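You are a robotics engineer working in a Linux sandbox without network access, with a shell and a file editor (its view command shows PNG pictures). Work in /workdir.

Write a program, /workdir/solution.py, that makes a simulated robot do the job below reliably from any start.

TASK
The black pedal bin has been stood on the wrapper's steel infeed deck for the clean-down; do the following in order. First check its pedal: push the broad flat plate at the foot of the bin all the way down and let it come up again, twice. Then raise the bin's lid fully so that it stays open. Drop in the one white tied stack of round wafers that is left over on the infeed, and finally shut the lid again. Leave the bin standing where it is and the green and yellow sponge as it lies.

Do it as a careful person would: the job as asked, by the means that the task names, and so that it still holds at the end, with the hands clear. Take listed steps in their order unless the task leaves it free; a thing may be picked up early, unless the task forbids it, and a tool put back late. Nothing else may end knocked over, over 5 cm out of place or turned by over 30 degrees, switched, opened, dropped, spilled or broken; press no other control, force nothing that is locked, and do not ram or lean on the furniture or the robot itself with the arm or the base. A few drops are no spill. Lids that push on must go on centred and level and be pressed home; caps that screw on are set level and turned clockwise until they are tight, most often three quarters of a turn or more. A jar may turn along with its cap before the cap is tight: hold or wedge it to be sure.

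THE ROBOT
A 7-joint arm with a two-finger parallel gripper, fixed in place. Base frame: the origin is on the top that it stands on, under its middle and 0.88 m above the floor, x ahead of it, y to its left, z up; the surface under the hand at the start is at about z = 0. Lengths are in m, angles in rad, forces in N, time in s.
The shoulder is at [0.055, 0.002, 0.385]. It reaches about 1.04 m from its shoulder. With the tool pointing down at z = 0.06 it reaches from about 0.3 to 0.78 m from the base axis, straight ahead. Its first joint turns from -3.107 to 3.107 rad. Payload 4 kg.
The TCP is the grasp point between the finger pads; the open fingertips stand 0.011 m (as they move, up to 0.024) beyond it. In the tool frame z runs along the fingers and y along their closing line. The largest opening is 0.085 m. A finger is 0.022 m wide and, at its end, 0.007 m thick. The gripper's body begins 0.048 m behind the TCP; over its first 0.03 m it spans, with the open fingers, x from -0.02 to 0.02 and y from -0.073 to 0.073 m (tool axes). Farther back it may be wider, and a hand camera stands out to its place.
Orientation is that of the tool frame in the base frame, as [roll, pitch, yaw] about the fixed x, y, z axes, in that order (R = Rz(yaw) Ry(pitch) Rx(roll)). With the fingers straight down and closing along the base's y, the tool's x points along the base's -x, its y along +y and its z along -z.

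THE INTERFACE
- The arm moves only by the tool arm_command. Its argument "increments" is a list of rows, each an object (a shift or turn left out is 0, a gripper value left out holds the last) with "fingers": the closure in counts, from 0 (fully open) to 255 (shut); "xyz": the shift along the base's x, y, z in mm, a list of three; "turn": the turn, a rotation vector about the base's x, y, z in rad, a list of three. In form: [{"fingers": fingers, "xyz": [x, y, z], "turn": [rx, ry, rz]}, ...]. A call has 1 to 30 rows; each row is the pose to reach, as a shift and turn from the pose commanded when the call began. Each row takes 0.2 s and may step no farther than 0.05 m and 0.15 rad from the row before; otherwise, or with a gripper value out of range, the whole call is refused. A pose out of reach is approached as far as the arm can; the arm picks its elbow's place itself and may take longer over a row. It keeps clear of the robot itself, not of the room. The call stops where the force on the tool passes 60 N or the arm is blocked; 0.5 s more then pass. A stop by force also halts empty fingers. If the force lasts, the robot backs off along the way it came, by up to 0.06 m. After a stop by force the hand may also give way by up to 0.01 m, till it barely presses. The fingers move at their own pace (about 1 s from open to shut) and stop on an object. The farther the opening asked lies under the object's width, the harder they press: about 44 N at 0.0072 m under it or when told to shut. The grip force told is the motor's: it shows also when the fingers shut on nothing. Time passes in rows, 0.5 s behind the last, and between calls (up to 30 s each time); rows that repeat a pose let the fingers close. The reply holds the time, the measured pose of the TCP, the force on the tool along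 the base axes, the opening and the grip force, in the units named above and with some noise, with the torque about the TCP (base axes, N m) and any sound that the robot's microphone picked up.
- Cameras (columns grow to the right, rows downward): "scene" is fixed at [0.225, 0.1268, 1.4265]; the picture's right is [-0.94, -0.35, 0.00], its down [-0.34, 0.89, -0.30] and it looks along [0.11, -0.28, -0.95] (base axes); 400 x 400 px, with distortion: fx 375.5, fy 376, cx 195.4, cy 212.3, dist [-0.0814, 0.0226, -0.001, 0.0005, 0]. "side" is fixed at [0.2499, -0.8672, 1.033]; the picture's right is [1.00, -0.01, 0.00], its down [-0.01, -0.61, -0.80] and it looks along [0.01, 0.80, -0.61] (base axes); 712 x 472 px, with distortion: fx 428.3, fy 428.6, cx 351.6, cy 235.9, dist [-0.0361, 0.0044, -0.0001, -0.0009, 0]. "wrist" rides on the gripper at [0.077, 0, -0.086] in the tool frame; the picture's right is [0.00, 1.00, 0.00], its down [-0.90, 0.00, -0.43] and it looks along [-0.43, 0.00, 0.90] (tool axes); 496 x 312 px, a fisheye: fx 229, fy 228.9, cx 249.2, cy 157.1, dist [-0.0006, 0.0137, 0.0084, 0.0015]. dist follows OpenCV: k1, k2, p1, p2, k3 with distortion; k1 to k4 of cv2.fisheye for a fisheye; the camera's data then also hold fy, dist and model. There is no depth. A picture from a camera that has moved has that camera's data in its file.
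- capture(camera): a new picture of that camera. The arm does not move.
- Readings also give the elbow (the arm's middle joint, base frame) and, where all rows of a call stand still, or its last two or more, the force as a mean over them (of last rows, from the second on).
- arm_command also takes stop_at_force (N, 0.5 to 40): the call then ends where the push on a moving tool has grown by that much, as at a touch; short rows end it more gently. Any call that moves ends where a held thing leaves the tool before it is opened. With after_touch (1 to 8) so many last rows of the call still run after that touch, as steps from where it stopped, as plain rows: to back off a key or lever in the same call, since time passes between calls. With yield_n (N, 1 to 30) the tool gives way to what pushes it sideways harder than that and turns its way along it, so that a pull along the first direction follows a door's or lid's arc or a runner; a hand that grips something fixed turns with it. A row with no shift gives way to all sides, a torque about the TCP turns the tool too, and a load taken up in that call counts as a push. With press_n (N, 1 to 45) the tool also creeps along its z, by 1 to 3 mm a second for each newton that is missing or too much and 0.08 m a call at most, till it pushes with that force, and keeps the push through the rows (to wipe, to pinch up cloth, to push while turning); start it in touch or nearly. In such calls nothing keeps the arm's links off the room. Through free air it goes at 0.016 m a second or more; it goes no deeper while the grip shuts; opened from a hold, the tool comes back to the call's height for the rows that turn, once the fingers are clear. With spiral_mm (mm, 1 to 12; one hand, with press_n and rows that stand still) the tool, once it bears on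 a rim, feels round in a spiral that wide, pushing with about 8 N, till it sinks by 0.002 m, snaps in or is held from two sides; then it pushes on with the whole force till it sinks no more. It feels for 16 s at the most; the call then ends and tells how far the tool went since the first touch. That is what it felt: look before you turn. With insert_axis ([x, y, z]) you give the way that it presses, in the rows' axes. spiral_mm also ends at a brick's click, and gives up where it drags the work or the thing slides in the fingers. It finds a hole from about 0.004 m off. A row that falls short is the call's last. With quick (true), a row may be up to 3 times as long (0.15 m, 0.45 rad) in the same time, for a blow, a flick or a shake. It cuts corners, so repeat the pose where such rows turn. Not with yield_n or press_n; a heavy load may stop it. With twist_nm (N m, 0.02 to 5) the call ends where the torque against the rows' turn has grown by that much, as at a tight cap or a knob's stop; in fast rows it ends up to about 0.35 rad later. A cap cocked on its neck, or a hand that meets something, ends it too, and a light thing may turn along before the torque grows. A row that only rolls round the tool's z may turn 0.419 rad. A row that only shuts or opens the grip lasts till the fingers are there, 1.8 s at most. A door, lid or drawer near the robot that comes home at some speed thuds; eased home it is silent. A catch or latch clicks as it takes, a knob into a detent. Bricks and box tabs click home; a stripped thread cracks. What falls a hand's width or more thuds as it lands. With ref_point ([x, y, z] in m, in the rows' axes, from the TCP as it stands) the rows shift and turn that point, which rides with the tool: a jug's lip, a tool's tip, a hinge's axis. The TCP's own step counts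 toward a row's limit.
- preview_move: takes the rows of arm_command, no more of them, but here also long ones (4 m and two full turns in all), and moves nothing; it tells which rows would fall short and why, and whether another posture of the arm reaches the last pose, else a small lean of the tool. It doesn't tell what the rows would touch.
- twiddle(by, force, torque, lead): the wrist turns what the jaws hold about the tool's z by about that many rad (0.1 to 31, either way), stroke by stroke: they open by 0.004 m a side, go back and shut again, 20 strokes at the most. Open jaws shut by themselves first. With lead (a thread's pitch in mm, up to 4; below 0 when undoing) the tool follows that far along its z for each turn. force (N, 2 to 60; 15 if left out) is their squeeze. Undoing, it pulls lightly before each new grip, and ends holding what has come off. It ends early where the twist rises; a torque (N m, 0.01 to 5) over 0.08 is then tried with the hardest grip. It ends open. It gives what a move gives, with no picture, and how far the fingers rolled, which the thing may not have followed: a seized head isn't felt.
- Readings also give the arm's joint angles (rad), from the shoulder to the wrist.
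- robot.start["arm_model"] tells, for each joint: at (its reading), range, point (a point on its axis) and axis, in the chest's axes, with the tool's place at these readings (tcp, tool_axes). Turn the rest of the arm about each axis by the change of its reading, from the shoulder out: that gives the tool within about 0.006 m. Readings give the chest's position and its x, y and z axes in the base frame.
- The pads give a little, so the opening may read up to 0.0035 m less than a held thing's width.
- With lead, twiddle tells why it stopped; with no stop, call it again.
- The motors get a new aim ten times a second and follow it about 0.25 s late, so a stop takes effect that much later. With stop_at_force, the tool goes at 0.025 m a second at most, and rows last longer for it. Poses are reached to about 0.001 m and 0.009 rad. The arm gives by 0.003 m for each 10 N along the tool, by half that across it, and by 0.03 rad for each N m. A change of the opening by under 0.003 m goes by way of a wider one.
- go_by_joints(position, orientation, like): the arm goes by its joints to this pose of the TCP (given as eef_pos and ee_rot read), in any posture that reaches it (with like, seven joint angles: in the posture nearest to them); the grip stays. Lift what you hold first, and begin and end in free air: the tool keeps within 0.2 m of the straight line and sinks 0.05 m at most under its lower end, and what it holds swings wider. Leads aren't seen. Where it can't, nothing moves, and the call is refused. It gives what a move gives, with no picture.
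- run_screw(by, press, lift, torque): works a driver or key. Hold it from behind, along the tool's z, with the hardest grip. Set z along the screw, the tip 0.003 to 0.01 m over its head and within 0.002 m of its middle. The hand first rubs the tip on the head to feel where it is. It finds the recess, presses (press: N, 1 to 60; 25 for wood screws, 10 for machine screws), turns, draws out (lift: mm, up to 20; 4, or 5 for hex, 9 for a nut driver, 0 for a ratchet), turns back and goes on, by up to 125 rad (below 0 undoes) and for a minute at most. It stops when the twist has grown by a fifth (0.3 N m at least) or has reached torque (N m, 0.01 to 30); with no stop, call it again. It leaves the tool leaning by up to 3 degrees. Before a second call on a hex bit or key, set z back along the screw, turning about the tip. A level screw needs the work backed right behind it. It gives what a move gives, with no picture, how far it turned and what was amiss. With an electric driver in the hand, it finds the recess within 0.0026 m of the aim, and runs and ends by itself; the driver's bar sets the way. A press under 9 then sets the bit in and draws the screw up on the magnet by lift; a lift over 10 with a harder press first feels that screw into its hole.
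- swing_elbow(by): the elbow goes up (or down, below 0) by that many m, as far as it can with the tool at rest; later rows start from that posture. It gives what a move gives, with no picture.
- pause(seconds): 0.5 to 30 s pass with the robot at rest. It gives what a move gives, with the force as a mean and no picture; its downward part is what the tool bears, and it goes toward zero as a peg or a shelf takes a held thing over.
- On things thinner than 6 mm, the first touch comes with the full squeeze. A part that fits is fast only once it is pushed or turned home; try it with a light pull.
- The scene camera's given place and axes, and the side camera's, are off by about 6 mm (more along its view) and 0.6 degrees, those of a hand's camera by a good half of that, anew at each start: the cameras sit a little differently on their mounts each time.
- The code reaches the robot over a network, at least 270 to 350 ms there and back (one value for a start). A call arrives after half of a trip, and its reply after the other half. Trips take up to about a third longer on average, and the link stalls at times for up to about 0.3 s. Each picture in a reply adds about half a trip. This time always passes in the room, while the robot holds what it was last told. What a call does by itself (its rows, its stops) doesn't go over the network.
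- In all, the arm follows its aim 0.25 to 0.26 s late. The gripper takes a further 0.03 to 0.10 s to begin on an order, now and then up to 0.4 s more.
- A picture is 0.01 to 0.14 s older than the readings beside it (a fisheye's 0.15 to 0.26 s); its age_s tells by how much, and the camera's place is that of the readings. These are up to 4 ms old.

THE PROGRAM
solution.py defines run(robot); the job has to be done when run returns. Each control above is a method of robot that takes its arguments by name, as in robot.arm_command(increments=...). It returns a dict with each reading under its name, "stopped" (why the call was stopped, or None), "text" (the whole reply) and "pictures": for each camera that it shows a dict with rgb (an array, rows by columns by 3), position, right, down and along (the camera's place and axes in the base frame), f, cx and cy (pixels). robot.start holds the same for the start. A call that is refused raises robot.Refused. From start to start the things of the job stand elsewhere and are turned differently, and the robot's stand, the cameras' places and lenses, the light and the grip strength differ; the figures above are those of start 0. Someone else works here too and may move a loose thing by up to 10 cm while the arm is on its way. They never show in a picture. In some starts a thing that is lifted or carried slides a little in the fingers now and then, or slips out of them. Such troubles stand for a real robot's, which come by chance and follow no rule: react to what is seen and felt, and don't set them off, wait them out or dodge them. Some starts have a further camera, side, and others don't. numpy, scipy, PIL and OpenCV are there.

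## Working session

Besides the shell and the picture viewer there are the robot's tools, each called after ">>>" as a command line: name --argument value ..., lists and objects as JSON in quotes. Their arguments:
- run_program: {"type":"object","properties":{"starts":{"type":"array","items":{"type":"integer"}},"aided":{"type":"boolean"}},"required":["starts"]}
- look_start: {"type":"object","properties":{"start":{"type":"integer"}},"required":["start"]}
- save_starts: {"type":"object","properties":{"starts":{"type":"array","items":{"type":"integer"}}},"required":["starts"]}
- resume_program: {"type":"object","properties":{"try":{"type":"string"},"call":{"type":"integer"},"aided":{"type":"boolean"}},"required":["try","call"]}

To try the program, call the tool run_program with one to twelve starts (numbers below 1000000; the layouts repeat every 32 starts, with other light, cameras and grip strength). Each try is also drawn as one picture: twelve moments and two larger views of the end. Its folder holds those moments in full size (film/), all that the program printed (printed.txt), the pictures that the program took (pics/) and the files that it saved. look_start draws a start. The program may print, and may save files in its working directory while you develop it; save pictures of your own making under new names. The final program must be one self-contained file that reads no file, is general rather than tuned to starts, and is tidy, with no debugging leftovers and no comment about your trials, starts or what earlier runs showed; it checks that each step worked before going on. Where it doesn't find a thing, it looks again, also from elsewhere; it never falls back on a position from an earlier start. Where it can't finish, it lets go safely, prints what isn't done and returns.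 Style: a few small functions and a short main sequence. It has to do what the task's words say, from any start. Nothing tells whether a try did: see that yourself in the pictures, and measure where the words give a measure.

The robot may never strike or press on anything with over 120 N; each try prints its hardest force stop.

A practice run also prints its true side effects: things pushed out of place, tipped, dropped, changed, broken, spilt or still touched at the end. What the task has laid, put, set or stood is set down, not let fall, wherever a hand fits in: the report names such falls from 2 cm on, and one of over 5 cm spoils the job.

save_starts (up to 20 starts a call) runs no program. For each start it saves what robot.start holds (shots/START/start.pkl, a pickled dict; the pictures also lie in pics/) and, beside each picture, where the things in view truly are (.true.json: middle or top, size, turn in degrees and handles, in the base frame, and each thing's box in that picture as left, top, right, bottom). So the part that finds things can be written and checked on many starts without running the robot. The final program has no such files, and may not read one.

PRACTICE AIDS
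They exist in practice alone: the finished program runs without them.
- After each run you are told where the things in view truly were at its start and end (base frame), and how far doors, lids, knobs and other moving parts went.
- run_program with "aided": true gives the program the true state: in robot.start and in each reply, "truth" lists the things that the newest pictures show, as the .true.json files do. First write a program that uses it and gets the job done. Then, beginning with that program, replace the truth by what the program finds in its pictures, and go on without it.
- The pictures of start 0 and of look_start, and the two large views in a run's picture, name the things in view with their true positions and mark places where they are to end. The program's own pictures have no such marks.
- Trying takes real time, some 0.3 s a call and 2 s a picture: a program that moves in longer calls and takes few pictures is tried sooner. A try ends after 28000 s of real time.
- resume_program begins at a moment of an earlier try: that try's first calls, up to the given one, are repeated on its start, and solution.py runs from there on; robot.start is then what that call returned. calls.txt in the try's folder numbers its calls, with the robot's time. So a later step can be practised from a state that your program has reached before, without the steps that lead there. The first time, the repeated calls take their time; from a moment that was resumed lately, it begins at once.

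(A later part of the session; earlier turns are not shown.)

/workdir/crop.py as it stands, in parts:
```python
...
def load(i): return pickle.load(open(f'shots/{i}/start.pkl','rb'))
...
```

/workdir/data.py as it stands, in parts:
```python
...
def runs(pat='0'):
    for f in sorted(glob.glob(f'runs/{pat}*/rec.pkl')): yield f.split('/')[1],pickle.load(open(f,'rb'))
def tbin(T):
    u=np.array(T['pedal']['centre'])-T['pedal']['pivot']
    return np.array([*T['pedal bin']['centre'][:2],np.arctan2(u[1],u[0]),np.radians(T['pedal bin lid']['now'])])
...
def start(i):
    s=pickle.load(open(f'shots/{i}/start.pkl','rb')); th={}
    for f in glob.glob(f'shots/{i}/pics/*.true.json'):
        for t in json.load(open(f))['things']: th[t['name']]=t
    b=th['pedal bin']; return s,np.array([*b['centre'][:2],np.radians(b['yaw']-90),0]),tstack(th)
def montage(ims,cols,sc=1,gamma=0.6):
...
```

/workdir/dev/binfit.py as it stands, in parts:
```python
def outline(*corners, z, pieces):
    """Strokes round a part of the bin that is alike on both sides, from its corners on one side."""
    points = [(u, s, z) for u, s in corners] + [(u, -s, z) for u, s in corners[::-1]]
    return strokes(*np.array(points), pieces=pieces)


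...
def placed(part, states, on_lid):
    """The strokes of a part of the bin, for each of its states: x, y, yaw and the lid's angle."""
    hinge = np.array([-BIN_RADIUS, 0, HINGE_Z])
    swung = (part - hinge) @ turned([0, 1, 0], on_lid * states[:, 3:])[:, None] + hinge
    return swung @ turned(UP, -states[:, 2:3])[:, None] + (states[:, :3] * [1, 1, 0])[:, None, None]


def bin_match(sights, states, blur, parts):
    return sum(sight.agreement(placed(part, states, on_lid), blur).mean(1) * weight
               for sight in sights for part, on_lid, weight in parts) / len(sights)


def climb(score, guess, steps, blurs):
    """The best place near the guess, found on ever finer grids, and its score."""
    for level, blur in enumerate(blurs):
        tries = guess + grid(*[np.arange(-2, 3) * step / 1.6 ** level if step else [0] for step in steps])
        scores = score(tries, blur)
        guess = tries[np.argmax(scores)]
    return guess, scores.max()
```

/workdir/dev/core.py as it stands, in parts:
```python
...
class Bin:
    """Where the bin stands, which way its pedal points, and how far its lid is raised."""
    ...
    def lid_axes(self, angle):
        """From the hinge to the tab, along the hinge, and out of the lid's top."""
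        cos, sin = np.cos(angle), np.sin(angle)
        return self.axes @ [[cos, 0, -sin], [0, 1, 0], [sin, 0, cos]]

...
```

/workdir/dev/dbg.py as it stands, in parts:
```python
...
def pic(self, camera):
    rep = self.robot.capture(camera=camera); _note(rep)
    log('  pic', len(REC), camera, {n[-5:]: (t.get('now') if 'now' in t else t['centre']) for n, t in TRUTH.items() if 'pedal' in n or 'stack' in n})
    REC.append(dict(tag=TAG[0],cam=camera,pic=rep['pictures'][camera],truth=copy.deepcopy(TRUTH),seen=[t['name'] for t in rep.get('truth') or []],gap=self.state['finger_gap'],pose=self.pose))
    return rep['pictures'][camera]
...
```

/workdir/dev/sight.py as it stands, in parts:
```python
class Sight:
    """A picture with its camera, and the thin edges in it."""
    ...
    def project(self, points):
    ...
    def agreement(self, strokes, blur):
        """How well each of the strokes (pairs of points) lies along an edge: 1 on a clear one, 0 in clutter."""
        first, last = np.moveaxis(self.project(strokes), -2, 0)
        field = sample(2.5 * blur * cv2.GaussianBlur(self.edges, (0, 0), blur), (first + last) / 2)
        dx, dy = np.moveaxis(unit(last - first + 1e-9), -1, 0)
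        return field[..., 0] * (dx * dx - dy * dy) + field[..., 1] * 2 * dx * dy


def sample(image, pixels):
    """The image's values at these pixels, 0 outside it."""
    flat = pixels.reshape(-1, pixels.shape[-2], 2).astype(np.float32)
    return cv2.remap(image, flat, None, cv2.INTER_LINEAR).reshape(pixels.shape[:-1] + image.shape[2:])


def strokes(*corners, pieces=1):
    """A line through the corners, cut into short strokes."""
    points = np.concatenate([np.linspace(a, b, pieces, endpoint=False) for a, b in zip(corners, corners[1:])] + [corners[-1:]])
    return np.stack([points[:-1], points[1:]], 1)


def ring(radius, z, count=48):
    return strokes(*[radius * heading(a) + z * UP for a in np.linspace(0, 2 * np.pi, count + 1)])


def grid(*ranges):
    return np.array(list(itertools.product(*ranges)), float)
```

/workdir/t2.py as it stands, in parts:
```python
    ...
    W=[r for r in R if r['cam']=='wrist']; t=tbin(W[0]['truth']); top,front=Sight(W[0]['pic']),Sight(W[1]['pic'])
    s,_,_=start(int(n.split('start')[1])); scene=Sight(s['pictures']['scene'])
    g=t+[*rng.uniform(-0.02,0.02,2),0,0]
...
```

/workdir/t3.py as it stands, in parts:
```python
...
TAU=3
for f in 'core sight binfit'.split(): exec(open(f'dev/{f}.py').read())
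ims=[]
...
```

View /workdir/pics/c.png

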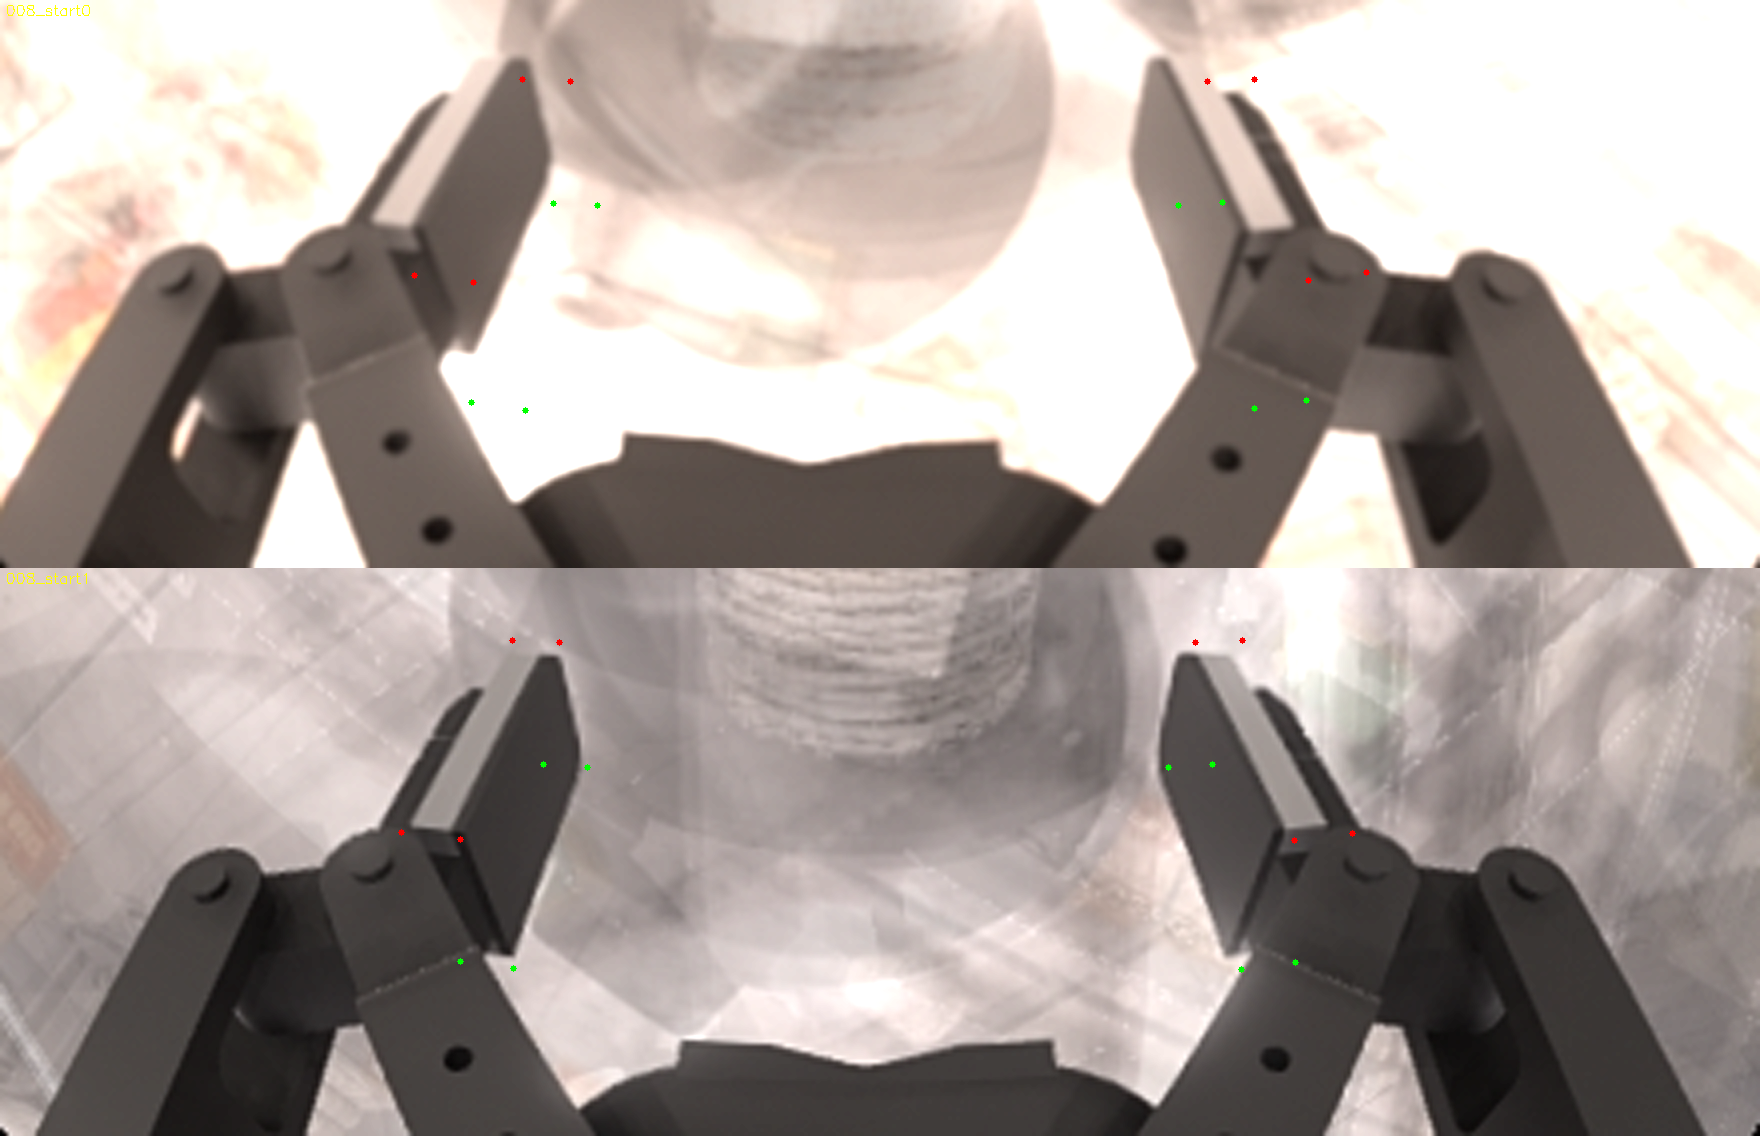

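```bash
cd /workdir && cat > t4.py <<'EOF'
from data import *
TAU=3
for f in 'core sight binfit'.split(): exec(open(f'dev/{f}.py').read())
# mean edge picture after aligning on the pads only
def mirror(s): return np.concatenate([s,s*[1,-1,1]])
PADS=mirror(np.concatenate([strokes(*np.array([(0.011,0.0425,0.011),(0.011,0.0495,0.011),(0.011,0.0495,-0.0265),(0.011,0.0425,-0.0265),(0.011,0.0425,0.011),(-0.011,0.0425,0.011),(-0.011,0.0425,-0.02)]),pieces=5)]))
offs=[];acc=[]
for i in range(32):
    s,_,_=start(i); S=Sight(s['pictures']['wrist']); p=np.array(s['eef_pos']); rot=Rotation.from_euler('xyz',s['ee_rot']).as_matrix()
    sc=lambda d,b:S.agreement(p+(PADS-d[:,None,None])@rot.T,b).mean(1)
    G=grid(*3*[np.arange(-0.01,0.0101,0.002)]); g=G[np.argmax(sc(G,2))]
    d,v=climb(sc,g,[0.001]*3,[1.5,1,1,1,1]); offs.append(d)
    print(i,(1000*d).round(1),round(v,2),(1000*rot.T@(S.position-p)).round(1))
    # rectify onto planes x=const
    o=[]
    for x in (0.011,0.0195):
        Y,Z=np.meshgrid(np.arange(-0.085,0.085,0.0001),np.arange(0.02,-0.075,-0.0001)); P=np.dstack([0*Y+x,Y,Z])
        o.append(sample(S.grey,S.project(p+(P-d)@rot.T)))
    acc.append(o)
print(np.mean(offs,0)*1000,np.std(offs,0)*1000)
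m=np.mean(acc,0)
for k in range(2):
    im=np.clip(m[k]*24,0,255).astype(np.uint8); im=cv2.cvtColor(im,8)
    for y in range(-80,81,10): cv2.line(im,(850+y*10,0),(850+y*10,12),(0,0,255)); cv2.putText(im,str(y),(850+y*10,25),0,0.4,(0,0,255))
    for z in range(20,-75,-10): cv2.line(im,(0,200-z*10),(12,200-z*10),(0,0,255)); cv2.putText(im,str(z),(14,204-z*10),0,0.4,(0,0,255))
    cv2.imwrite(f'pics/f{k}.png',im)
EOF
python3 t4.py
```

```text
0 [-1.2  6.  -1.5] 0.46 [ 75.5  -0.4 -87. ]
1 [ 0.   0.7 -0.6] 0.41 [ 77.9   0.4 -86.8]
2 [-2.   1.6  7.5] 0.38 [ 76.9   0.9 -87. ]
3 [-0.3  1.7 10.3] 0.44 [ 76.    0.6 -86.9]
4 [-4.4  3.8  5.4] 0.43 [ 77.1   0.7 -86.3]
5 [ 3.6  0.5 -0.4] 0.42 [ 76.9  -1.1 -86.8]
6 [ 2.  -2.  -3.5] 0.36 [ 75.9   0.5 -86.6]
7 [-3.2  0.8  3.1] 0.38 [ 76.4  -1.  -86.5]
8 [ 3.  -0.3 -3.6] 0.43 [ 77.1  -1.  -86.6]
9 [4.8 0.2 1.3] 0.43 [ 76.3  -1.  -86.7]
10 [-6.3 -0.5  9.9] 0.39 [ 76.9   1.1 -86.9]
11 [-0.7  1.   0.7] 0.43 [ 76.8  -1.1 -86.8]
12 [2.8 3.6 1.7] 0.47 [ 76.1   0.4 -86.7]
13 [ 2.4 -2.   0.9] 0.39 [ 75.9   1.  -86.3]
14 [-5.4 -1.2  4. ] 0.45 [ 77.9  -0.1 -86.7]
15 [-2.4 -3.1  7.6] 0.42 [ 77.9   0.6 -86.7]
16 [-0.5 -1.9  5.4] 0.43 [ 76.3  -0.8 -86.5]
17 [2.2 3.5 2.3] 0.42 [ 77.8  -0.5 -86.7]
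18 [ 0.1 -2.5  0.1] 0.43 [ 76.5   1.  -86.5]
19 [-5.6 -2.2  8.6] 0.42 [ 77.1   1.1 -86.6]
20 [-0.7 -0.1  5.6] 0.42 [ 77.4  -1.1 -86.9]
21 [ 2.2 -0.3  2.6] 0.47 [ 77.    1.5 -86.8]
22 [ 2.6  0.8 -2.7] 0.42 [ 76.4   0.3 -86.4]
23 [ 0.8  3.9 -1.7] 0.43 [ 78.    0.1 -86.6]
24 [-3.  -2.   2.6] 0.41 [ 77.5  -0.6 -86.7]
25 [ 0.5  1.3 -0.4] 0.33 [ 76.4   0.8 -86.7]
26 [1.5 0.5 3.8] 0.43 [ 77.2   0.9 -86.7]
27 [ 2.   2.3 -5. ] 0.42 [ 76.9   1.3 -86.4]
28 [ 2.8  0.8 -2. ] 0.44 [ 77.3  -0.7 -86.6]
29 [-4.8  2.5 10.8] 0.4 [ 76.4   0.7 -86.6]
30 [ 0.  -1.2  5.4] 0.38 [ 75.8   0.5 -87. ]
31 [-4.   3.3  4.5] 0.36 [ 78.2   0.4 -86.6]
[-0.34368134  0.61486053  2.58128357] [2.9577752  2.18143926 4.20237486]
```

View /workdir/pics/f0.png

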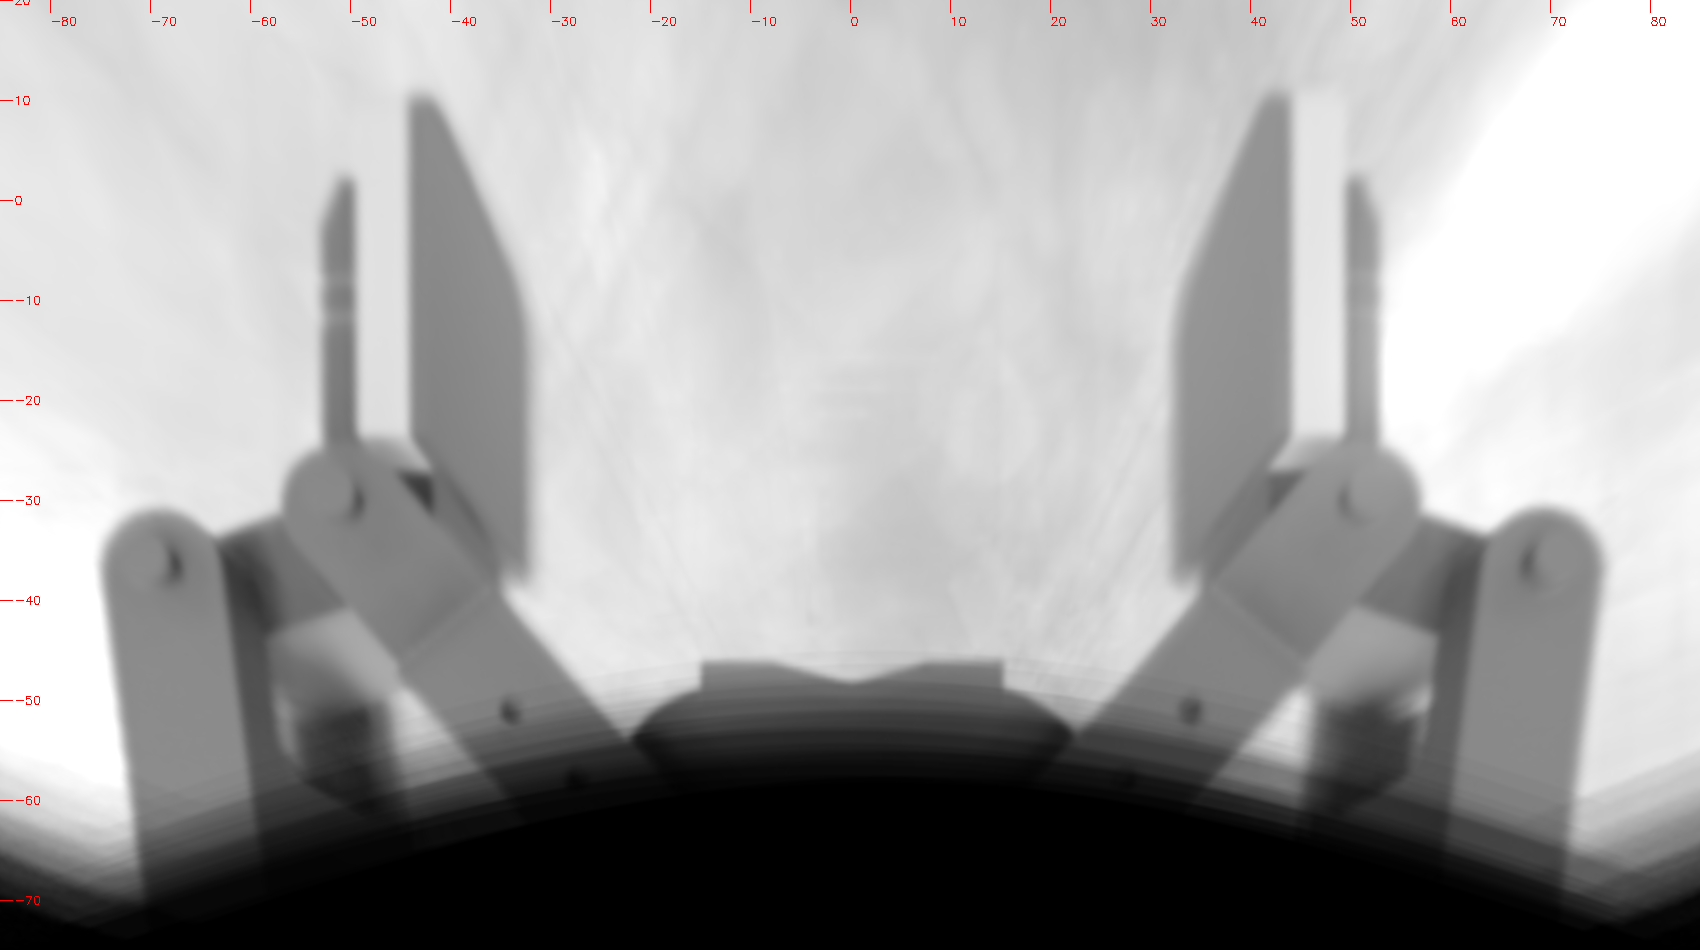

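```bash
cd /workdir && cat > t4.py <<'EOF'
from data import *
TAU=3
for f in 'core sight binfit'.split(): exec(open(f'dev/{f}.py').read())
def mirror(s): return np.concatenate([s,s*[1,-1,1]])
def line(*c,n=5): return strokes(*np.array(c)/1000,pieces=n)
PADS=mirror(np.concatenate([line((11,43.8,10),(11,43.8,-23),n=10),line((11,49.3,2),(11,49.3,-23),n=6),line((10,42.5,11),(-10,42.5,11),(-10,42.5,-24),n=6)]))
offs=[];acc=[]
for i in range(32):
    s,_,_=start(i); S=Sight(s['pictures']['wrist']); rot=Rotation.from_euler('xyz',s['ee_rot']).as_matrix(); p=S.position-rot@[0.0769,0,-0.0867]
    sc=lambda d,b:S.agreement(p+(PADS-d[:,None,None])@rot.T,b).mean(1)
    G=grid(*3*[np.arange(-0.012,0.0121,0.002)]); g=G[np.argmax(sc(G,2))]
    d,v=climb(sc,g,[0.001]*3,[1.5,1,1,1,1]); offs.append(d)
    print(i,(1000*d).round(1),round(v,2),end='; ')
    o=[]
    for x in (0.011,0.017):
        Y,Z=np.meshgrid(np.arange(-0.085,0.085,0.0001),np.arange(0.02,-0.075,-0.0001)); P=np.dstack([0*Y+x,Y,Z])
        o.append(sample(S.grey,S.project(p+(P-d)@rot.T)))
    acc.append(o)
print(np.mean(offs,0)*1000,np.std(offs,0)*1000)
m=np.mean(acc,0)
for k in range(2):
    im=np.clip(m[k]*24,0,255).astype(np.uint8); im=cv2.cvtColor(im,8)
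    for y in range(-80,81,10): cv2.line(im,(850+y*10,0),(850+y*10,12),(0,0,255)); cv2.putText(im,str(y),(850+y*10,25),0,0.4,(0,0,255))
    for z in range(20,-75,-10): cv2.line(im,(0,200-z*10),(12,200-z*10),(0,0,255)); cv2.putText(im,str(z),(14,204-z*10),0,0.4,(0,0,255))
    cv2.imwrite(f'pics/f{k}.png',im)
EOF
python3 t4.py
```

```text
0 [-3.   5.8 -2.9] 0.83; 1 [ 0.8  1.1 -1.5] 0.8; 2 [-1.8  2.2  5.9] 0.79; 3 [-1.5  2.3  9.1] 0.81; 4 [-4.3  4.5  5.7] 0.88; 5 [ 3.3 -0.4 -2.3] 0.85; 6 [ 0.7 -1.5 -4.5] 0.64; 7 [-4.  -0.1  1.5] 0.83; 8 [ 3.  -1.1 -4.6] 0.85; 9 [ 4.  -0.8 -0.4] 0.86; 10 [-6.6  0.5  7.6] 0.8; 11 [-0.8 -0.1 -0.2] 0.81; 12 [1.5 4.  1. ] 0.85; 13 [ 1.1 -1.   1.9] 0.79; 14 [-4.5 -1.1  1.8] 0.88; 15 [-1.6 -2.5  8.4] 0.79; 16 [-1.2 -2.5  4.5] 0.88; 17 [2.6 2.9 0.8] 0.87; 18 [-0.6 -1.5 -1.8] 0.84; 19 [-5.4 -1.1  8.7] 0.84; 20 [-0.5 -1.2  2.7] 0.83; 21 [1.8 1.4 0.9] 0.87; 22 [ 1.6  1.2 -4.5] 0.89; 23 [ 2.   3.7 -4. ] 0.92; 24 [-3.1 -2.8  0.8] 0.8; 25 [-0.2  2.2 -2.7] 0.72; 26 [1.4 1.4 2. ] 0.81; 27 [ 1.8  3.6 -4.6] 0.79; 28 [ 3.   0.3 -3.5] 0.84; 29 [-5.5  3.   7.1] 0.79; 30 [-1.5 -0.8  2.5] 0.75; 31 [-2.7  3.9  4.4] 0.85; [-0.63587189  0.79262543  1.24684906] [2.82786902 2.25557097 4.18923476]
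```

View /workdir/pics/f1.png

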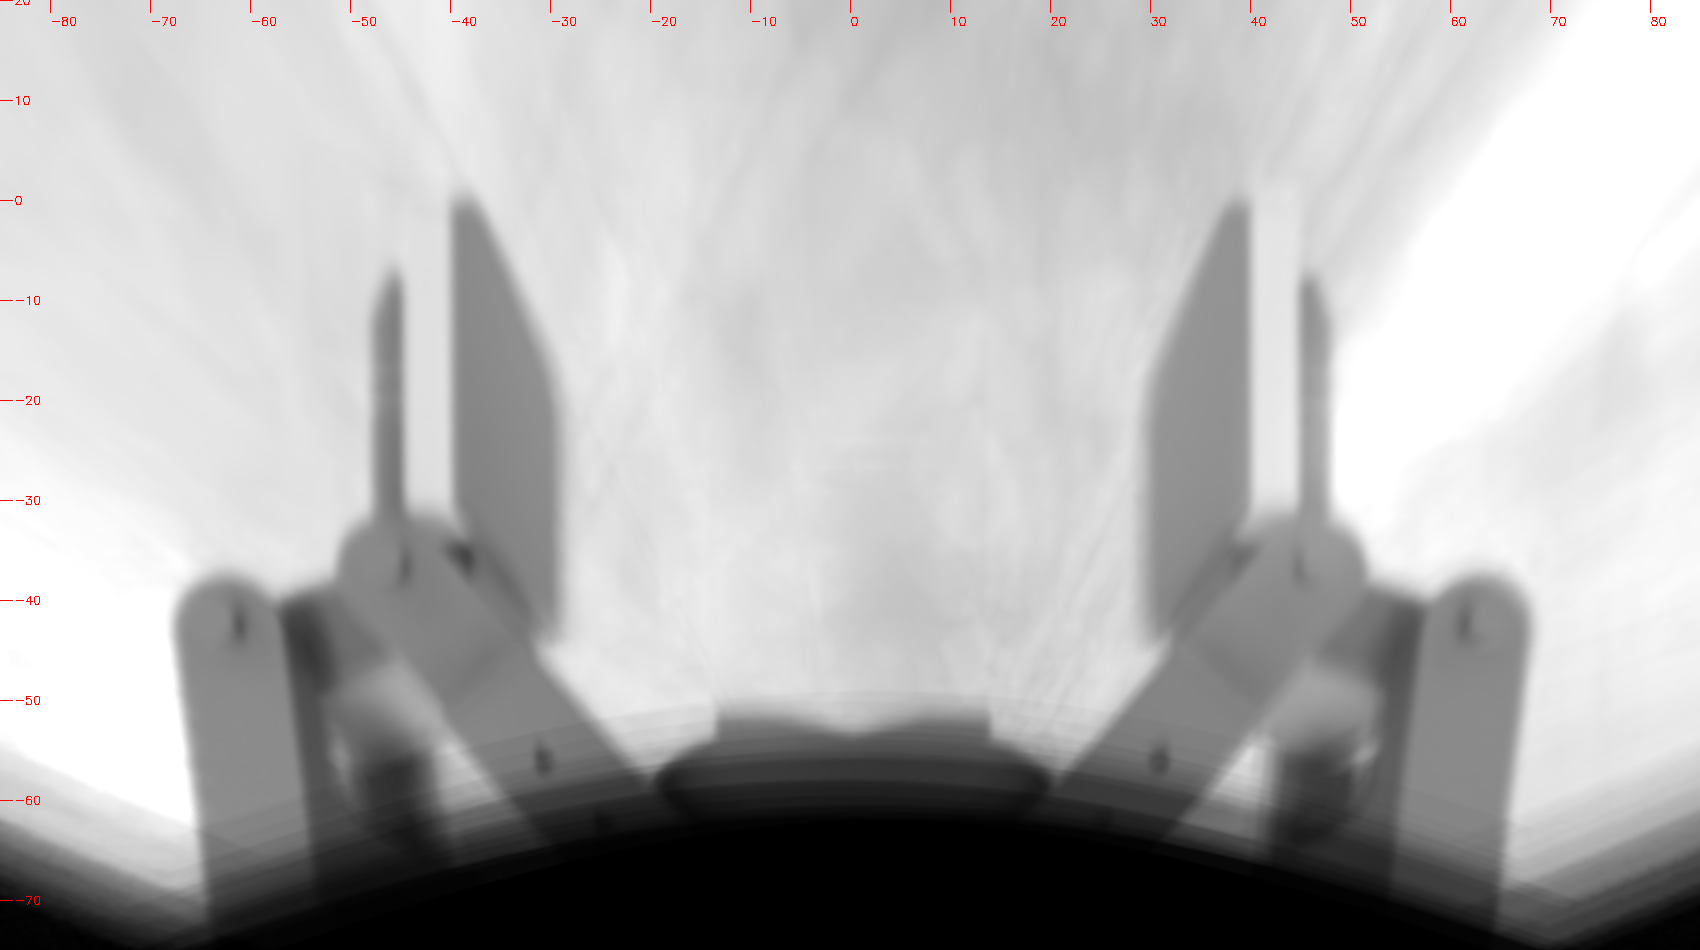

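```bash
cd /workdir && cat > t5.py <<'EOF'
from data import *
TAU=3
for f in 'core sight binfit'.split(): exec(open(f'dev/{f}.py').read())
def mirror(s): return np.concatenate([s,s*[1,-1,1]])
def line(*c,n=5): return strokes(*np.array(c)/1000,pieces=n)
GR=mirror(np.concatenate([line((11,43.8,10),(11,43.8,-23),n=8),line((11,49.3,2),(11,49.3,-23),n=4),line((10,42.5,11),(-10,42.5,11),(-10,42.5,-24),n=4),
  line((17,0,-53.5),(17,7,-51.4),(17,13,-51.4),n=3),line((17,31,-45.5),(17,22,-55.8),n=6),line((17,67.5,-44),(17,66.3,-56),n=4)]))
MOUNT=np.array([0.0769,0,-0.0867]); CAM=np.array([[0,1,0],[-0.903,0,-0.430],[-0.430,0,0.903]])
def toolpose(pic):
    rot=np.array([pic['right'],pic['down'],pic['along']]).T@CAM
    return np.array(pic['position'])-rot@MOUNT,rot
def calib(S):
    p,rot=toolpose(S.camera)
    sc=lambda d,b:S.agreement(p+(GR-d[:,None,None])@rot.T,b).mean(1)
    G=grid(*3*[np.arange(-0.012,0.0121,0.002)]); g=G[np.argmax(sc(G,2))]
    return climb(sc,g,[0.001]*3,[1.5,1,1,1,1])
if __name__=='__main__':
  OFF={}
  for i in range(32):
    s,_,_=start(i); OFF[i],v=calib(Sight(s['pictures']['wrist']))
  print(1000*np.mean(list(OFF.values()),0)); pickle.dump(OFF,open('off.pkl','wb'))
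  for n,R in runs():
    i=int(n.split('start')[1]); W=[r for r in R if r['cam']=='wrist' and r['gap']>0.084]
    D=[calib(Sight(r['pic'])) for r in W]; d=np.array([x[0] for x in D])-OFF[i]
    print(n,(1000*OFF[i]).round(1),'med',(1000*np.median(d,0)).round(1),'max',(1000*np.abs(d).max(0)).round(1),'minscore %.2f'%min(x[1] for x in D))
EOF
time python3 t5.py
```

```text
[-0.78797913  0.68560028  1.37367249]
007_start0 [-3.   5.6 -2.6] med [ 0.3  0.1 -0.2] max [0.5 0.1 0.5] minscore 0.71
007_start18 [-0.8 -1.5 -1.1] med [ 0.1 -0.1 -0.1] max [0.3 0.2 0.2] minscore 0.76
007_start3 [-1.3  2.4  9.1] med [ 0.  -0.  -0.1] max [0.3 0.1 2.3] minscore 0.52
008_start0 [-3.   5.6 -2.6] med [ 0.1  0.  -0.2] max [0.4 0.1 0.4] minscore 0.71
008_start1 [ 0.5  1.1 -1.6] med [ 0.   0.1 -0. ] max [0.2 0.2 0.3] minscore 0.71
008_start10 [-6.6  0.4  7.6] med [ 0.1 -0.   0. ] max [0.2 0.1 0.2] minscore 0.72
008_start11 [-1.1 -0.1 -0.9] med [ 0.1 -0.2  0. ] max [0.2 0.2 0.2] minscore 0.71
008_start12 [1.2 3.9 0.5] med [-0.  -0.1  0.2] max [0.2 0.2 0.6] minscore 0.72
008_start14 [-4.4 -1.1  2.3] med [ 0. -0. -0.] max [0.3 0.2 0.4] minscore 0.67
008_start2 [-1.8  2.   4.9] med [0. 0. 0.] max [0.2 0.2 0.1] minscore 0.73
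008_start5 [ 3.2 -1.  -1.3] med [0.  0.1 0.1] max [0.2 0.2 0.2] minscore 0.68
008_start6 [ 0.2 -1.5 -4.6] med [0.2 0.  0. ] max [0.2 0.1 0.2] minscore 0.79
008_start7 [-4.2 -0.2  2. ] med [ 0.2 -0.1  0.1] max [0.4 0.2 0.5] minscore 0.69
008_start8 [ 2.7 -1.  -4.2] med [ 0.2  0.  -0.2] max [0.5 0.2 0.3] minscore 0.79
008_start9 [ 3.6 -0.8  0.5] med [ 0.1 -0.  -0.2] max [0.1 0.1 0.5] minscore 0.62
010_start21 [1.6 1.2 1.3] med [ 0.2  0.1 -0.2] max [1.  0.6 0.8] minscore 0.59
010_start22 [ 1.6  1.2 -3.1] med [ 0.  -0.2 -0.2] max [0.2 0.2 0.3] minscore 0.82
010_start25 [-0.1  2.2 -2.2] med [-0.1  0.   0.1] max [0.2 0.1 0.2] minscore 0.71
010_start26 [1.  1.3 2.8] med [0.1 0.  0.6] max [0.2 0.3 0.7] minscore 0.60
010_start27 [ 1.6  3.3 -5.6] med [0. 0. 0.] max [0.2 0.1 0.1] minscore 0.77
010_start28 [ 2.6  0.  -3.4] med [0.  0.  0.1] max [0.2 0.2 0.3] minscore 0.70
010_start29 [-5.6  2.9  8.5] med [0.1 0.  0.1] max [0.2 0.2 1.2] minscore 0.60
010_start30 [-1.6 -0.7  3.8] med [0.2 0.  0.5] max [0.3 0.2 0.8] minscore 0.55
010_start31 [-2.7  3.6  4.6] med [-0.1 -0.1  0. ] max [0.4 0.1 0.2] minscore 0.64
real	0m37.404s
user	0m35.460s
sys	0m2.649s
```

```bash
cd /workdir && cat > t6.py <<'EOF'
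from t5 import *
OFF=pickle.load(open('off.pkl','rb'))
def sight(r,i):
    S=Sight(r['pic'])
    if r['cam']=='wrist': S.position=S.position+toolpose(r['pic'])[1]@OFF[i]
    return S
if __name__=='__main__':
  acc={}
  U,V=np.meshgrid(np.arange(-0.16,0.16,0.0006),np.arange(-0.16,0.2,0.0006))
  for n,R in runs():
    i=int(n.split('start')[1]); W=[r for r in R if r['cam']=='wrist']
    for k,r in enumerate(W):
        t=tbin(r['truth']); b=Bin(*t); S=sight(r,i); loc=b.axes.T@(S.position-b.centre)
        if n in('010_start21',): print(k,r['tag'],loc.round(2),np.degrees(t[3]).round())
        if loc[2]<0.5 or np.hypot(*loc[:2])>0.3: continue
        def add(key,P): acc.setdefault(key,[]).append(np.abs(S.edges).sum(2)[...,None]*0+S.grey[...,None]); acc[key][-1]=sample(S.grey,S.project(P))
        if t[3]<0.05 and k==0: add('top',b.centre+np.dstack([V,U,0*U+0.352])@b.axes.T)
        elif t[3]<0.05 and abs(loc[1])<0.02 and loc[0]>0.16:
            add('front',b.centre+np.dstack([V,U,0*U+0.352])@b.axes.T); add('pedal',b.centre+np.dstack([V*0.5+0.12,U*0.5,0*U+0.044])@b.axes.T)
        elif t[3]>1.6 and loc[0]>0.1 and abs(loc[1])>0.08:
            sg=np.sign(loc[1])
            add('mouth',b.centre+np.dstack([V,sg*U,0*U+0.347])@b.axes.T); add('lid',b.hinge+np.dstack([V+0.125,sg*U,0*U+0.003])@b.lid_axes(t[3]).T)
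  ims=[]
  for k,v in acc.items():
    m=np.mean(v,0); im=cv2.cvtColor(np.clip((m-3)*22,0,255).astype(np.uint8),8)
    for y in range(-150,151,50): x=int((y+160)/0.6); cv2.line(im,(x,0),(x,8),(0,0,255)); cv2.line(im,(0,x),(8,x),(0,0,255))
    cv2.circle(im,(267,267),int(125/0.6),(255,0,0),1) if 0 else 0
    ims.append((im,f'{k} {len(v)}'))
  montage(ims,3,gamma=1)
EOF
python3 t6.py
```

```text
0 find_bin [0.02 0.02 0.66] -0.0
1 look_at_bin [ 0.19 -0.    0.6 ] -0.0
2 look_at_bin [ 0.19 -0.    0.6 ] -0.0
3 look_at_bin [0.12 0.16 0.62] 94.0
4 find_stack [-0.4   0.2   0.34] 94.0
5 follow_stack [-0.43  0.22  0.23] 94.0
6 stack_in_bin [0.03 0.   0.56] 94.0
7 look_at_bin [0.12 0.16 0.62] 94.0
8 look_at_bin [ 0.19 -0.    0.6 ] -0.0
```

View /workdir/pics/c.png

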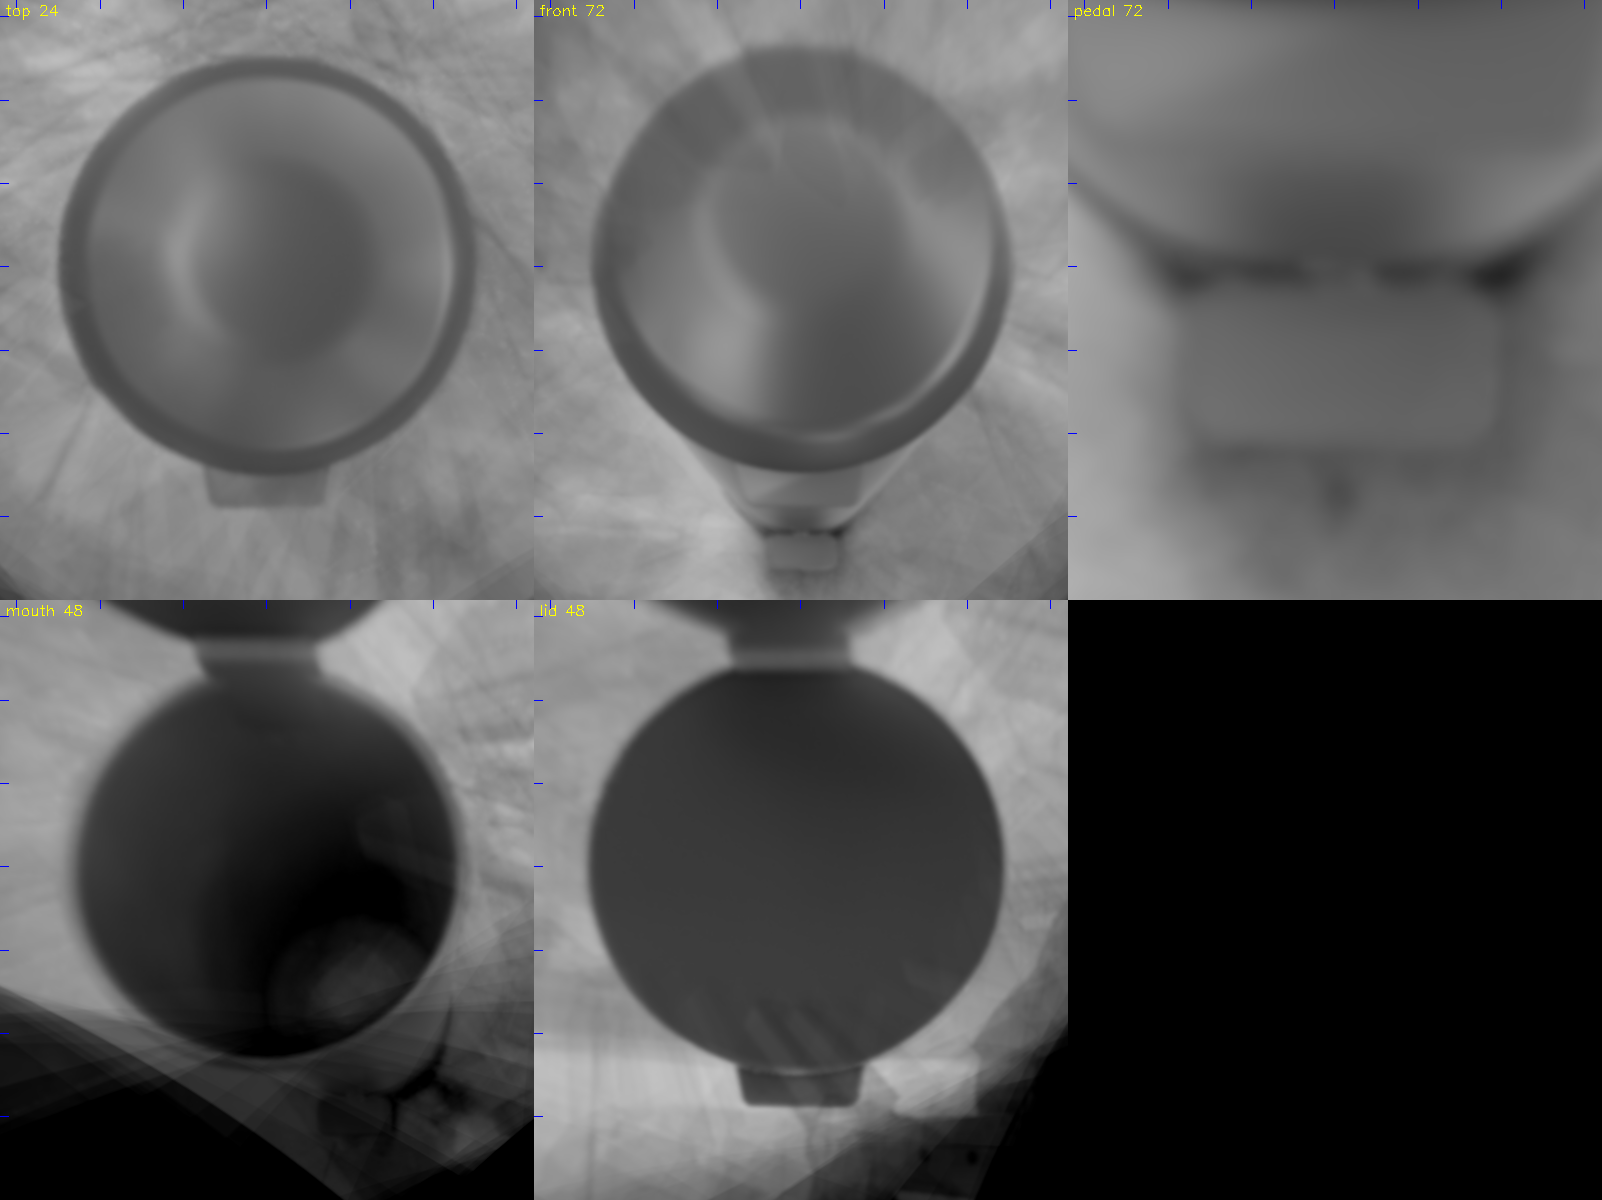

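```bash
cd /workdir && cat > t7.py <<'EOF'
from t6 import *
V={}
for n,R in runs():
    i=int(n.split('start')[1]); W=[r for r in R if r['cam']=='wrist']
    for k,r in enumerate(W):
        t=tbin(r['truth']); b=Bin(*t); S=sight(r,i); loc=b.axes.T@(S.position-b.centre)
        if loc[2]<0.5 or np.hypot(*loc[:2])>0.3: continue
        key='top' if t[3]<0.05 and k==0 else 'front' if t[3]<0.05 and abs(loc[1])<0.02 and loc[0]>0.16 else 'open' if t[3]>1.6 and loc[0]>0.1 and abs(loc[1])>0.08 else 'inside' if t[3]>1.6 and np.hypot(*loc[:2])<0.08 else None
        if key: V.setdefault(key,[]).append((n,S,t))
if __name__=='__main__':
  def table(key,make,on_lid,A,B):
    P=np.array([[make(a,b) for b in B] for a in A]); sh=P.shape
    m=np.mean([S.agreement(placed(P.reshape(-1,2,3),t[None],on_lid),1).reshape(sh[:3]).mean(2) for n,S,t in V[key][::2]],0)
    print(key,(1000*B).round()); 
    for a,row in zip(A,m): print('  %.0f'%(1000*a),(100*row).round().astype(int))
  Z=np.arange(0.344,0.3621,0.002)
  for key in 'top','front','open': table(key,ring,1,np.arange(0.121,0.1281,0.001),Z)
  for key in 'open','inside': table(key,ring,0,np.arange(0.112,0.1261,0.002),np.arange(0.336,0.3541,0.002))
  for key in 'top','front','open': table(key,lambda u,z:outline((0.122,0.038),(u-0.002,0.035),(u,0.028),(u,0.01),z=z,pieces=3),1,np.arange(0.142,0.1471,0.001),Z)
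  table('front',lambda u,z:outline((0.135,0.047),(u-0.008,0.047),(u,0.038),(u,0.012),z=z,pieces=2),0,np.arange(0.174,0.1821,0.002),np.arange(0.036,0.053,0.004))
EOF
time python3 t7.py
```

```text
top [344. 346. 348. 350. 352. 354. 356. 358. 360. 362.]
  121 [ 8  7  6  7 10 15 22 32 43 52]
  122 [ 7  7  8 11 17 24 35 45 54 58]
  123 [ 8 10 13 19 27 37 47 55 57 54]
  124 [11 15 21 30 39 49 55 56 52 43]
  125 [17 24 32 41 50 55 55 50 40 29]
  126 [26 34 43 50 55 54 48 38 27 18]
  127 [36 44 51 54 52 45 36 25 17 10]
  128 [45 50 52 50 43 34 24 16 10  6]
front [344. 346. 348. 350. 352. 354. 356. 358. 360. 362.]
  121 [16 14 13 13 14 17 23 30 33 30]
  122 [20 20 21 21 23 27 33 38 37 31]
  123 [22 24 26 29 33 38 43 45 41 32]
  124 [20 24 28 33 39 45 49 48 40 30]
  125 [18 22 26 32 39 46 49 45 37 27]
  126 [17 20 24 29 35 40 41 36 29 23]
  127 [15 18 21 26 30 32 30 24 19 17]
  128 [15 17 20 23 25 24 20 14 10 10]
open [344. 346. 348. 350. 352. 354. 356. 358. 360. 362.]
  121 [50 50 46 39 33 28 25 22 20 18]
  122 [52 56 53 47 40 34 29 25 22 20]
  123 [48 55 55 50 43 37 31 27 24 20]
  124 [40 49 53 51 45 38 33 28 24 20]
  125 [29 40 48 50 46 39 33 28 24 20]
  126 [20 30 39 45 44 38 32 27 23 20]
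  127 [13 20 29 37 40 37 32 27 23 20]
  128 [ 8 13 20 29 35 35 32 27 24 21]
open [336. 338. 340. 342. 344. 346. 348. 350. 352. 354.]
  112 [18 20 21 23 27 31 35 37 38 38]
  114 [20 23 27 32 38 43 46 48 48 46]
  116 [21 24 29 34 39 43 46 47 47 44]
  118 [26 29 33 36 38 39 40 39 37 34]
  120 [32 36 39 40 41 40 39 36 32 28]
  122 [34 37 40 41 42 41 38 34 30 26]
  124 [33 35 37 38 37 34 31 28 24 21]
  126 [30 32 32 30 27 23 19 15 12 11]
inside [336. 338. 340. 342. 344. 346. 348. 350. 352. 354.]
  112 [ 0  1  2  4  8 16 27 37 42 40]
  114 [ 1  3  5 11 24 41 48 42 34 30]
  116 [ 5 10 21 40 52 46 33 28 29 31]
  118 [19 34 50 51 36 25 25 30 34 34]
  120 [43 50 41 26 21 27 35 40 35 25]
  122 [42 32 22 23 34 44 41 28 16  9]
  124 [29 23 29 42 45 34 19 10  5  3]
  126 [27 36 44 39 24 13  7  4  3  4]
top [344. 346. 348. 350. 352. 354. 356. 358. 360. 362.]
  142 [10 12 15 20 26 34 41 45 44 37]
  143 [11 14 20 27 35 43 47 45 38 27]
  144 [14 19 27 36 45 48 46 38 27 16]
  145 [20 28 37 46 49 46 37 26 16  9]
  146 [28 38 46 49 46 37 25 16  9  6]
  147 [39 46 49 45 36 25 15  9  6  4]
front [344. 346. 348. 350. 352. 354. 356. 358. 360. 362.]
  142 [35 34 32 30 27 25 22 20 17 15]
  143 [34 36 36 35 33 31 28 25 22 19]
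  144 [28 31 33 35 35 35 33 31 28 25]
  145 [20 23 25 28 31 33 33 33 32 30]
  146 [15 17 19 21 23 25 27 29 31 31]
  147 [15 16 16 17 18 19 20 22 24 26]
open [344. 346. 348. 350. 352. 354. 356. 358. 360. 362.]
  142 [31 34 37 39 40 37 31 26 22 19]
  143 [35 38 42 46 47 44 39 34 30 27]
  144 [32 36 40 45 47 46 42 37 34 31]
  145 [23 27 32 36 39 39 36 33 31 29]
  146 [14 17 22 25 28 28 26 24 22 21]
  147 [ 9 12 15 18 20 19 17 15 13 12]
front [36. 40. 44. 48. 52.]
  174 [43 43 43 43 43]
  176 [40 40 40 40 40]
  178 [32 33 33 33 33]
  180 [24 24 25 25 25]
  182 [18 18 18 18 18]
real	0m5.169s
user	0m4.692s
sys	0m0.815s
```

```bash
cd /workdir && cat > t8.py <<'EOF'
from t7 import *
wrap=lambda a:(a+np.pi)%(2*np.pi)-np.pi
TAB=outline((0.124,0.038),(0.142,0.035),(0.144,0.028),(0.144,0.01),z=0.354,pieces=3)
PEDAL=outline((0.135,0.047),(0.167,0.047),(0.175,0.038),(0.175,0.012),z=0.044,pieces=2)
SHUT=[(ring(0.1245,0.356),1,.5),(TAB,1,.25),(PEDAL,0,.25)]
OPEN=[(ring(0.1235,0.348),1,.4),(TAB,1,.2),(ring(0.115,0.347),0,.4)]
rng=np.random.default_rng(0)
for key,P in (('top',SHUT),('front',SHUT),('open',OPEN),('inside',OPEN)):
    E=[]
    for n,S,t in V[key]:
        g=t+rng.uniform(-1,1,4)*[0.008,0.008,0.1,0.08*(P is OPEN)]
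        f,v=climb(lambda x,b:bin_match([S],x,b,P),g,[0.004,0.004,0.05,0.04*(P is OPEN)],[4,2.5,1.5,1,1,1,1])
        a,b=Bin(*f),Bin(*t); tab=lambda b:b.hinge+b.lid_axes(b.lid)[:,0]*0.26
        other=t.copy(); other[3]=1.64-t[3]
        vo=bin_match([S],other+grid([0],[0],[0],[-0.03,0,0.03]),1,(OPEN if P is SHUT else SHUT)).max()
        L=t+grid([0],[0],[0],np.radians(np.arange(0,100,1))); L[:,3]-=t[3]; ls=bin_match([S],L,1.5,P[:2]); far=np.abs(L[:,3]-t[3])>0.15
        E.append([*((f-t)*[1000,1000,57.3,57.3]),*(1000*(tab(a)-tab(b))@b.lid_axes(b.lid)),100*v,100*vo,*[100*bin_match([S],f[None],1,[(p,l,1)])[0] for p,l,w in P],100*ls[~far].max(),100*ls[far].max()])
    E=np.array(E); np.set_printoptions(suppress=True,linewidth=200,precision=1)
    print(key,len(E),'x y yaw lid | tab r s n | score other parts | lid true, false'); print(' mean',E.mean(0));print(' std ',E.std(0));print(' min ',E.min(0));print(' max ',E.max(0))
    print([V[key][k][0] for k in np.argsort(-np.abs(E[:,4:7]).max(1))[:4]])
EOF
time python3 t8.py
```

```text
top 24 x y yaw lid | tab r s n | score other parts | lid true, false
 mean [ 0.6  0.7  0.3  0.  -0.8  1.3  0.  51.9  9.  75.4 57.6 -0.8 48.3 17. ]
 std  [ 1.5  1.8  1.9  0.   1.5  4.7  0.   6.   2.9  6.7 20.8  3.4  9.1  9.3]
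 min  [-2.  -3.9 -1.3  0.  -4.3 -4.6  0.  36.4  2.6 50.7 11.  -8.6 22.6  7.2]
 max  [ 3.4  4.6  7.5  0.   2.1 17.6  0.  60.9 14.4 86.5 82.1  7.3 61.4 43.6]
['008_start7', '007_start18', '010_start21', '010_start25']
front 72 x y yaw lid | tab r s n | score other parts | lid true, false
 mean [ 0.6  0.2 -0.2  0.  -0.3  0.3  0.  54.2  2.1 63.8 43.  46.3 43.4 17.6]
 std  [ 1.4  1.4  0.5  0.   1.2  2.   0.   5.1  1.8  7.6  8.2 17.2  5.5  4.1]
 min  [-1.5 -2.4 -2.   0.  -3.6 -4.2  0.  40.8 -1.5 47.4 19.6  0.1 30.5  9.6]
 max  [ 4.5  3.3  0.8  0.   2.   4.   0.  63.6  5.6 77.5 61.9 93.9 53.5 30.7]
['008_start2', '010_start27', '010_start22', '010_start25']
open 48 x y yaw lid | tab r s n | score other parts | lid true, false
 mean [ 0.5 -0.2  0.1  0.3 -0.   1.   1.4 67.8 15.9 73.  52.6 70.3 41.5 20.8]
 std  [ 1.8  2.2  0.3  0.7  0.1  1.9  2.6  6.2 10.2  5.7 24.9  9.5  7.4  4.4]
 min  [-3.2 -3.7 -0.6 -0.9 -0.3 -3.4 -4.  56.2  0.7 61.9 13.7 43.2 24.9 12.2]
 max  [ 3.7  4.4  0.8  1.6  0.2  3.6  7.3 80.9 41.7 87.3 97.6 87.7 54.9 31.3]
['007_start3', '007_start3', '008_start14', '008_start14']
inside 19 x y yaw lid | tab r s n | score other parts | lid true, false
 mean [ 0.5  0.8 -0.  -0.4 -0.2  0.1 -1.5 36.   3.4 23.7  0.  66.2 10.5 15.6]
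 std  [ 1.1  1.3  1.   2.4  0.4  2.7 11.   5.   2.7  6.6  0.   7.   2.7  4.5]
 min  [ -1.1  -2.   -3.   -7.1  -1.9  -6.9 -30.6  26.6  -0.8   9.3   0.   51.6   4.1   6.4]
 max  [ 3.1  3.6  2.7  4.5  0.2  7.2 22.3 44.5 11.1 37.7  0.  77.6 16.7 26.3]
['008_start12', '008_start0', '008_start8', '010_start30']
real	0m35.768s
user	0m35.036s
sys	0m0.659s
```

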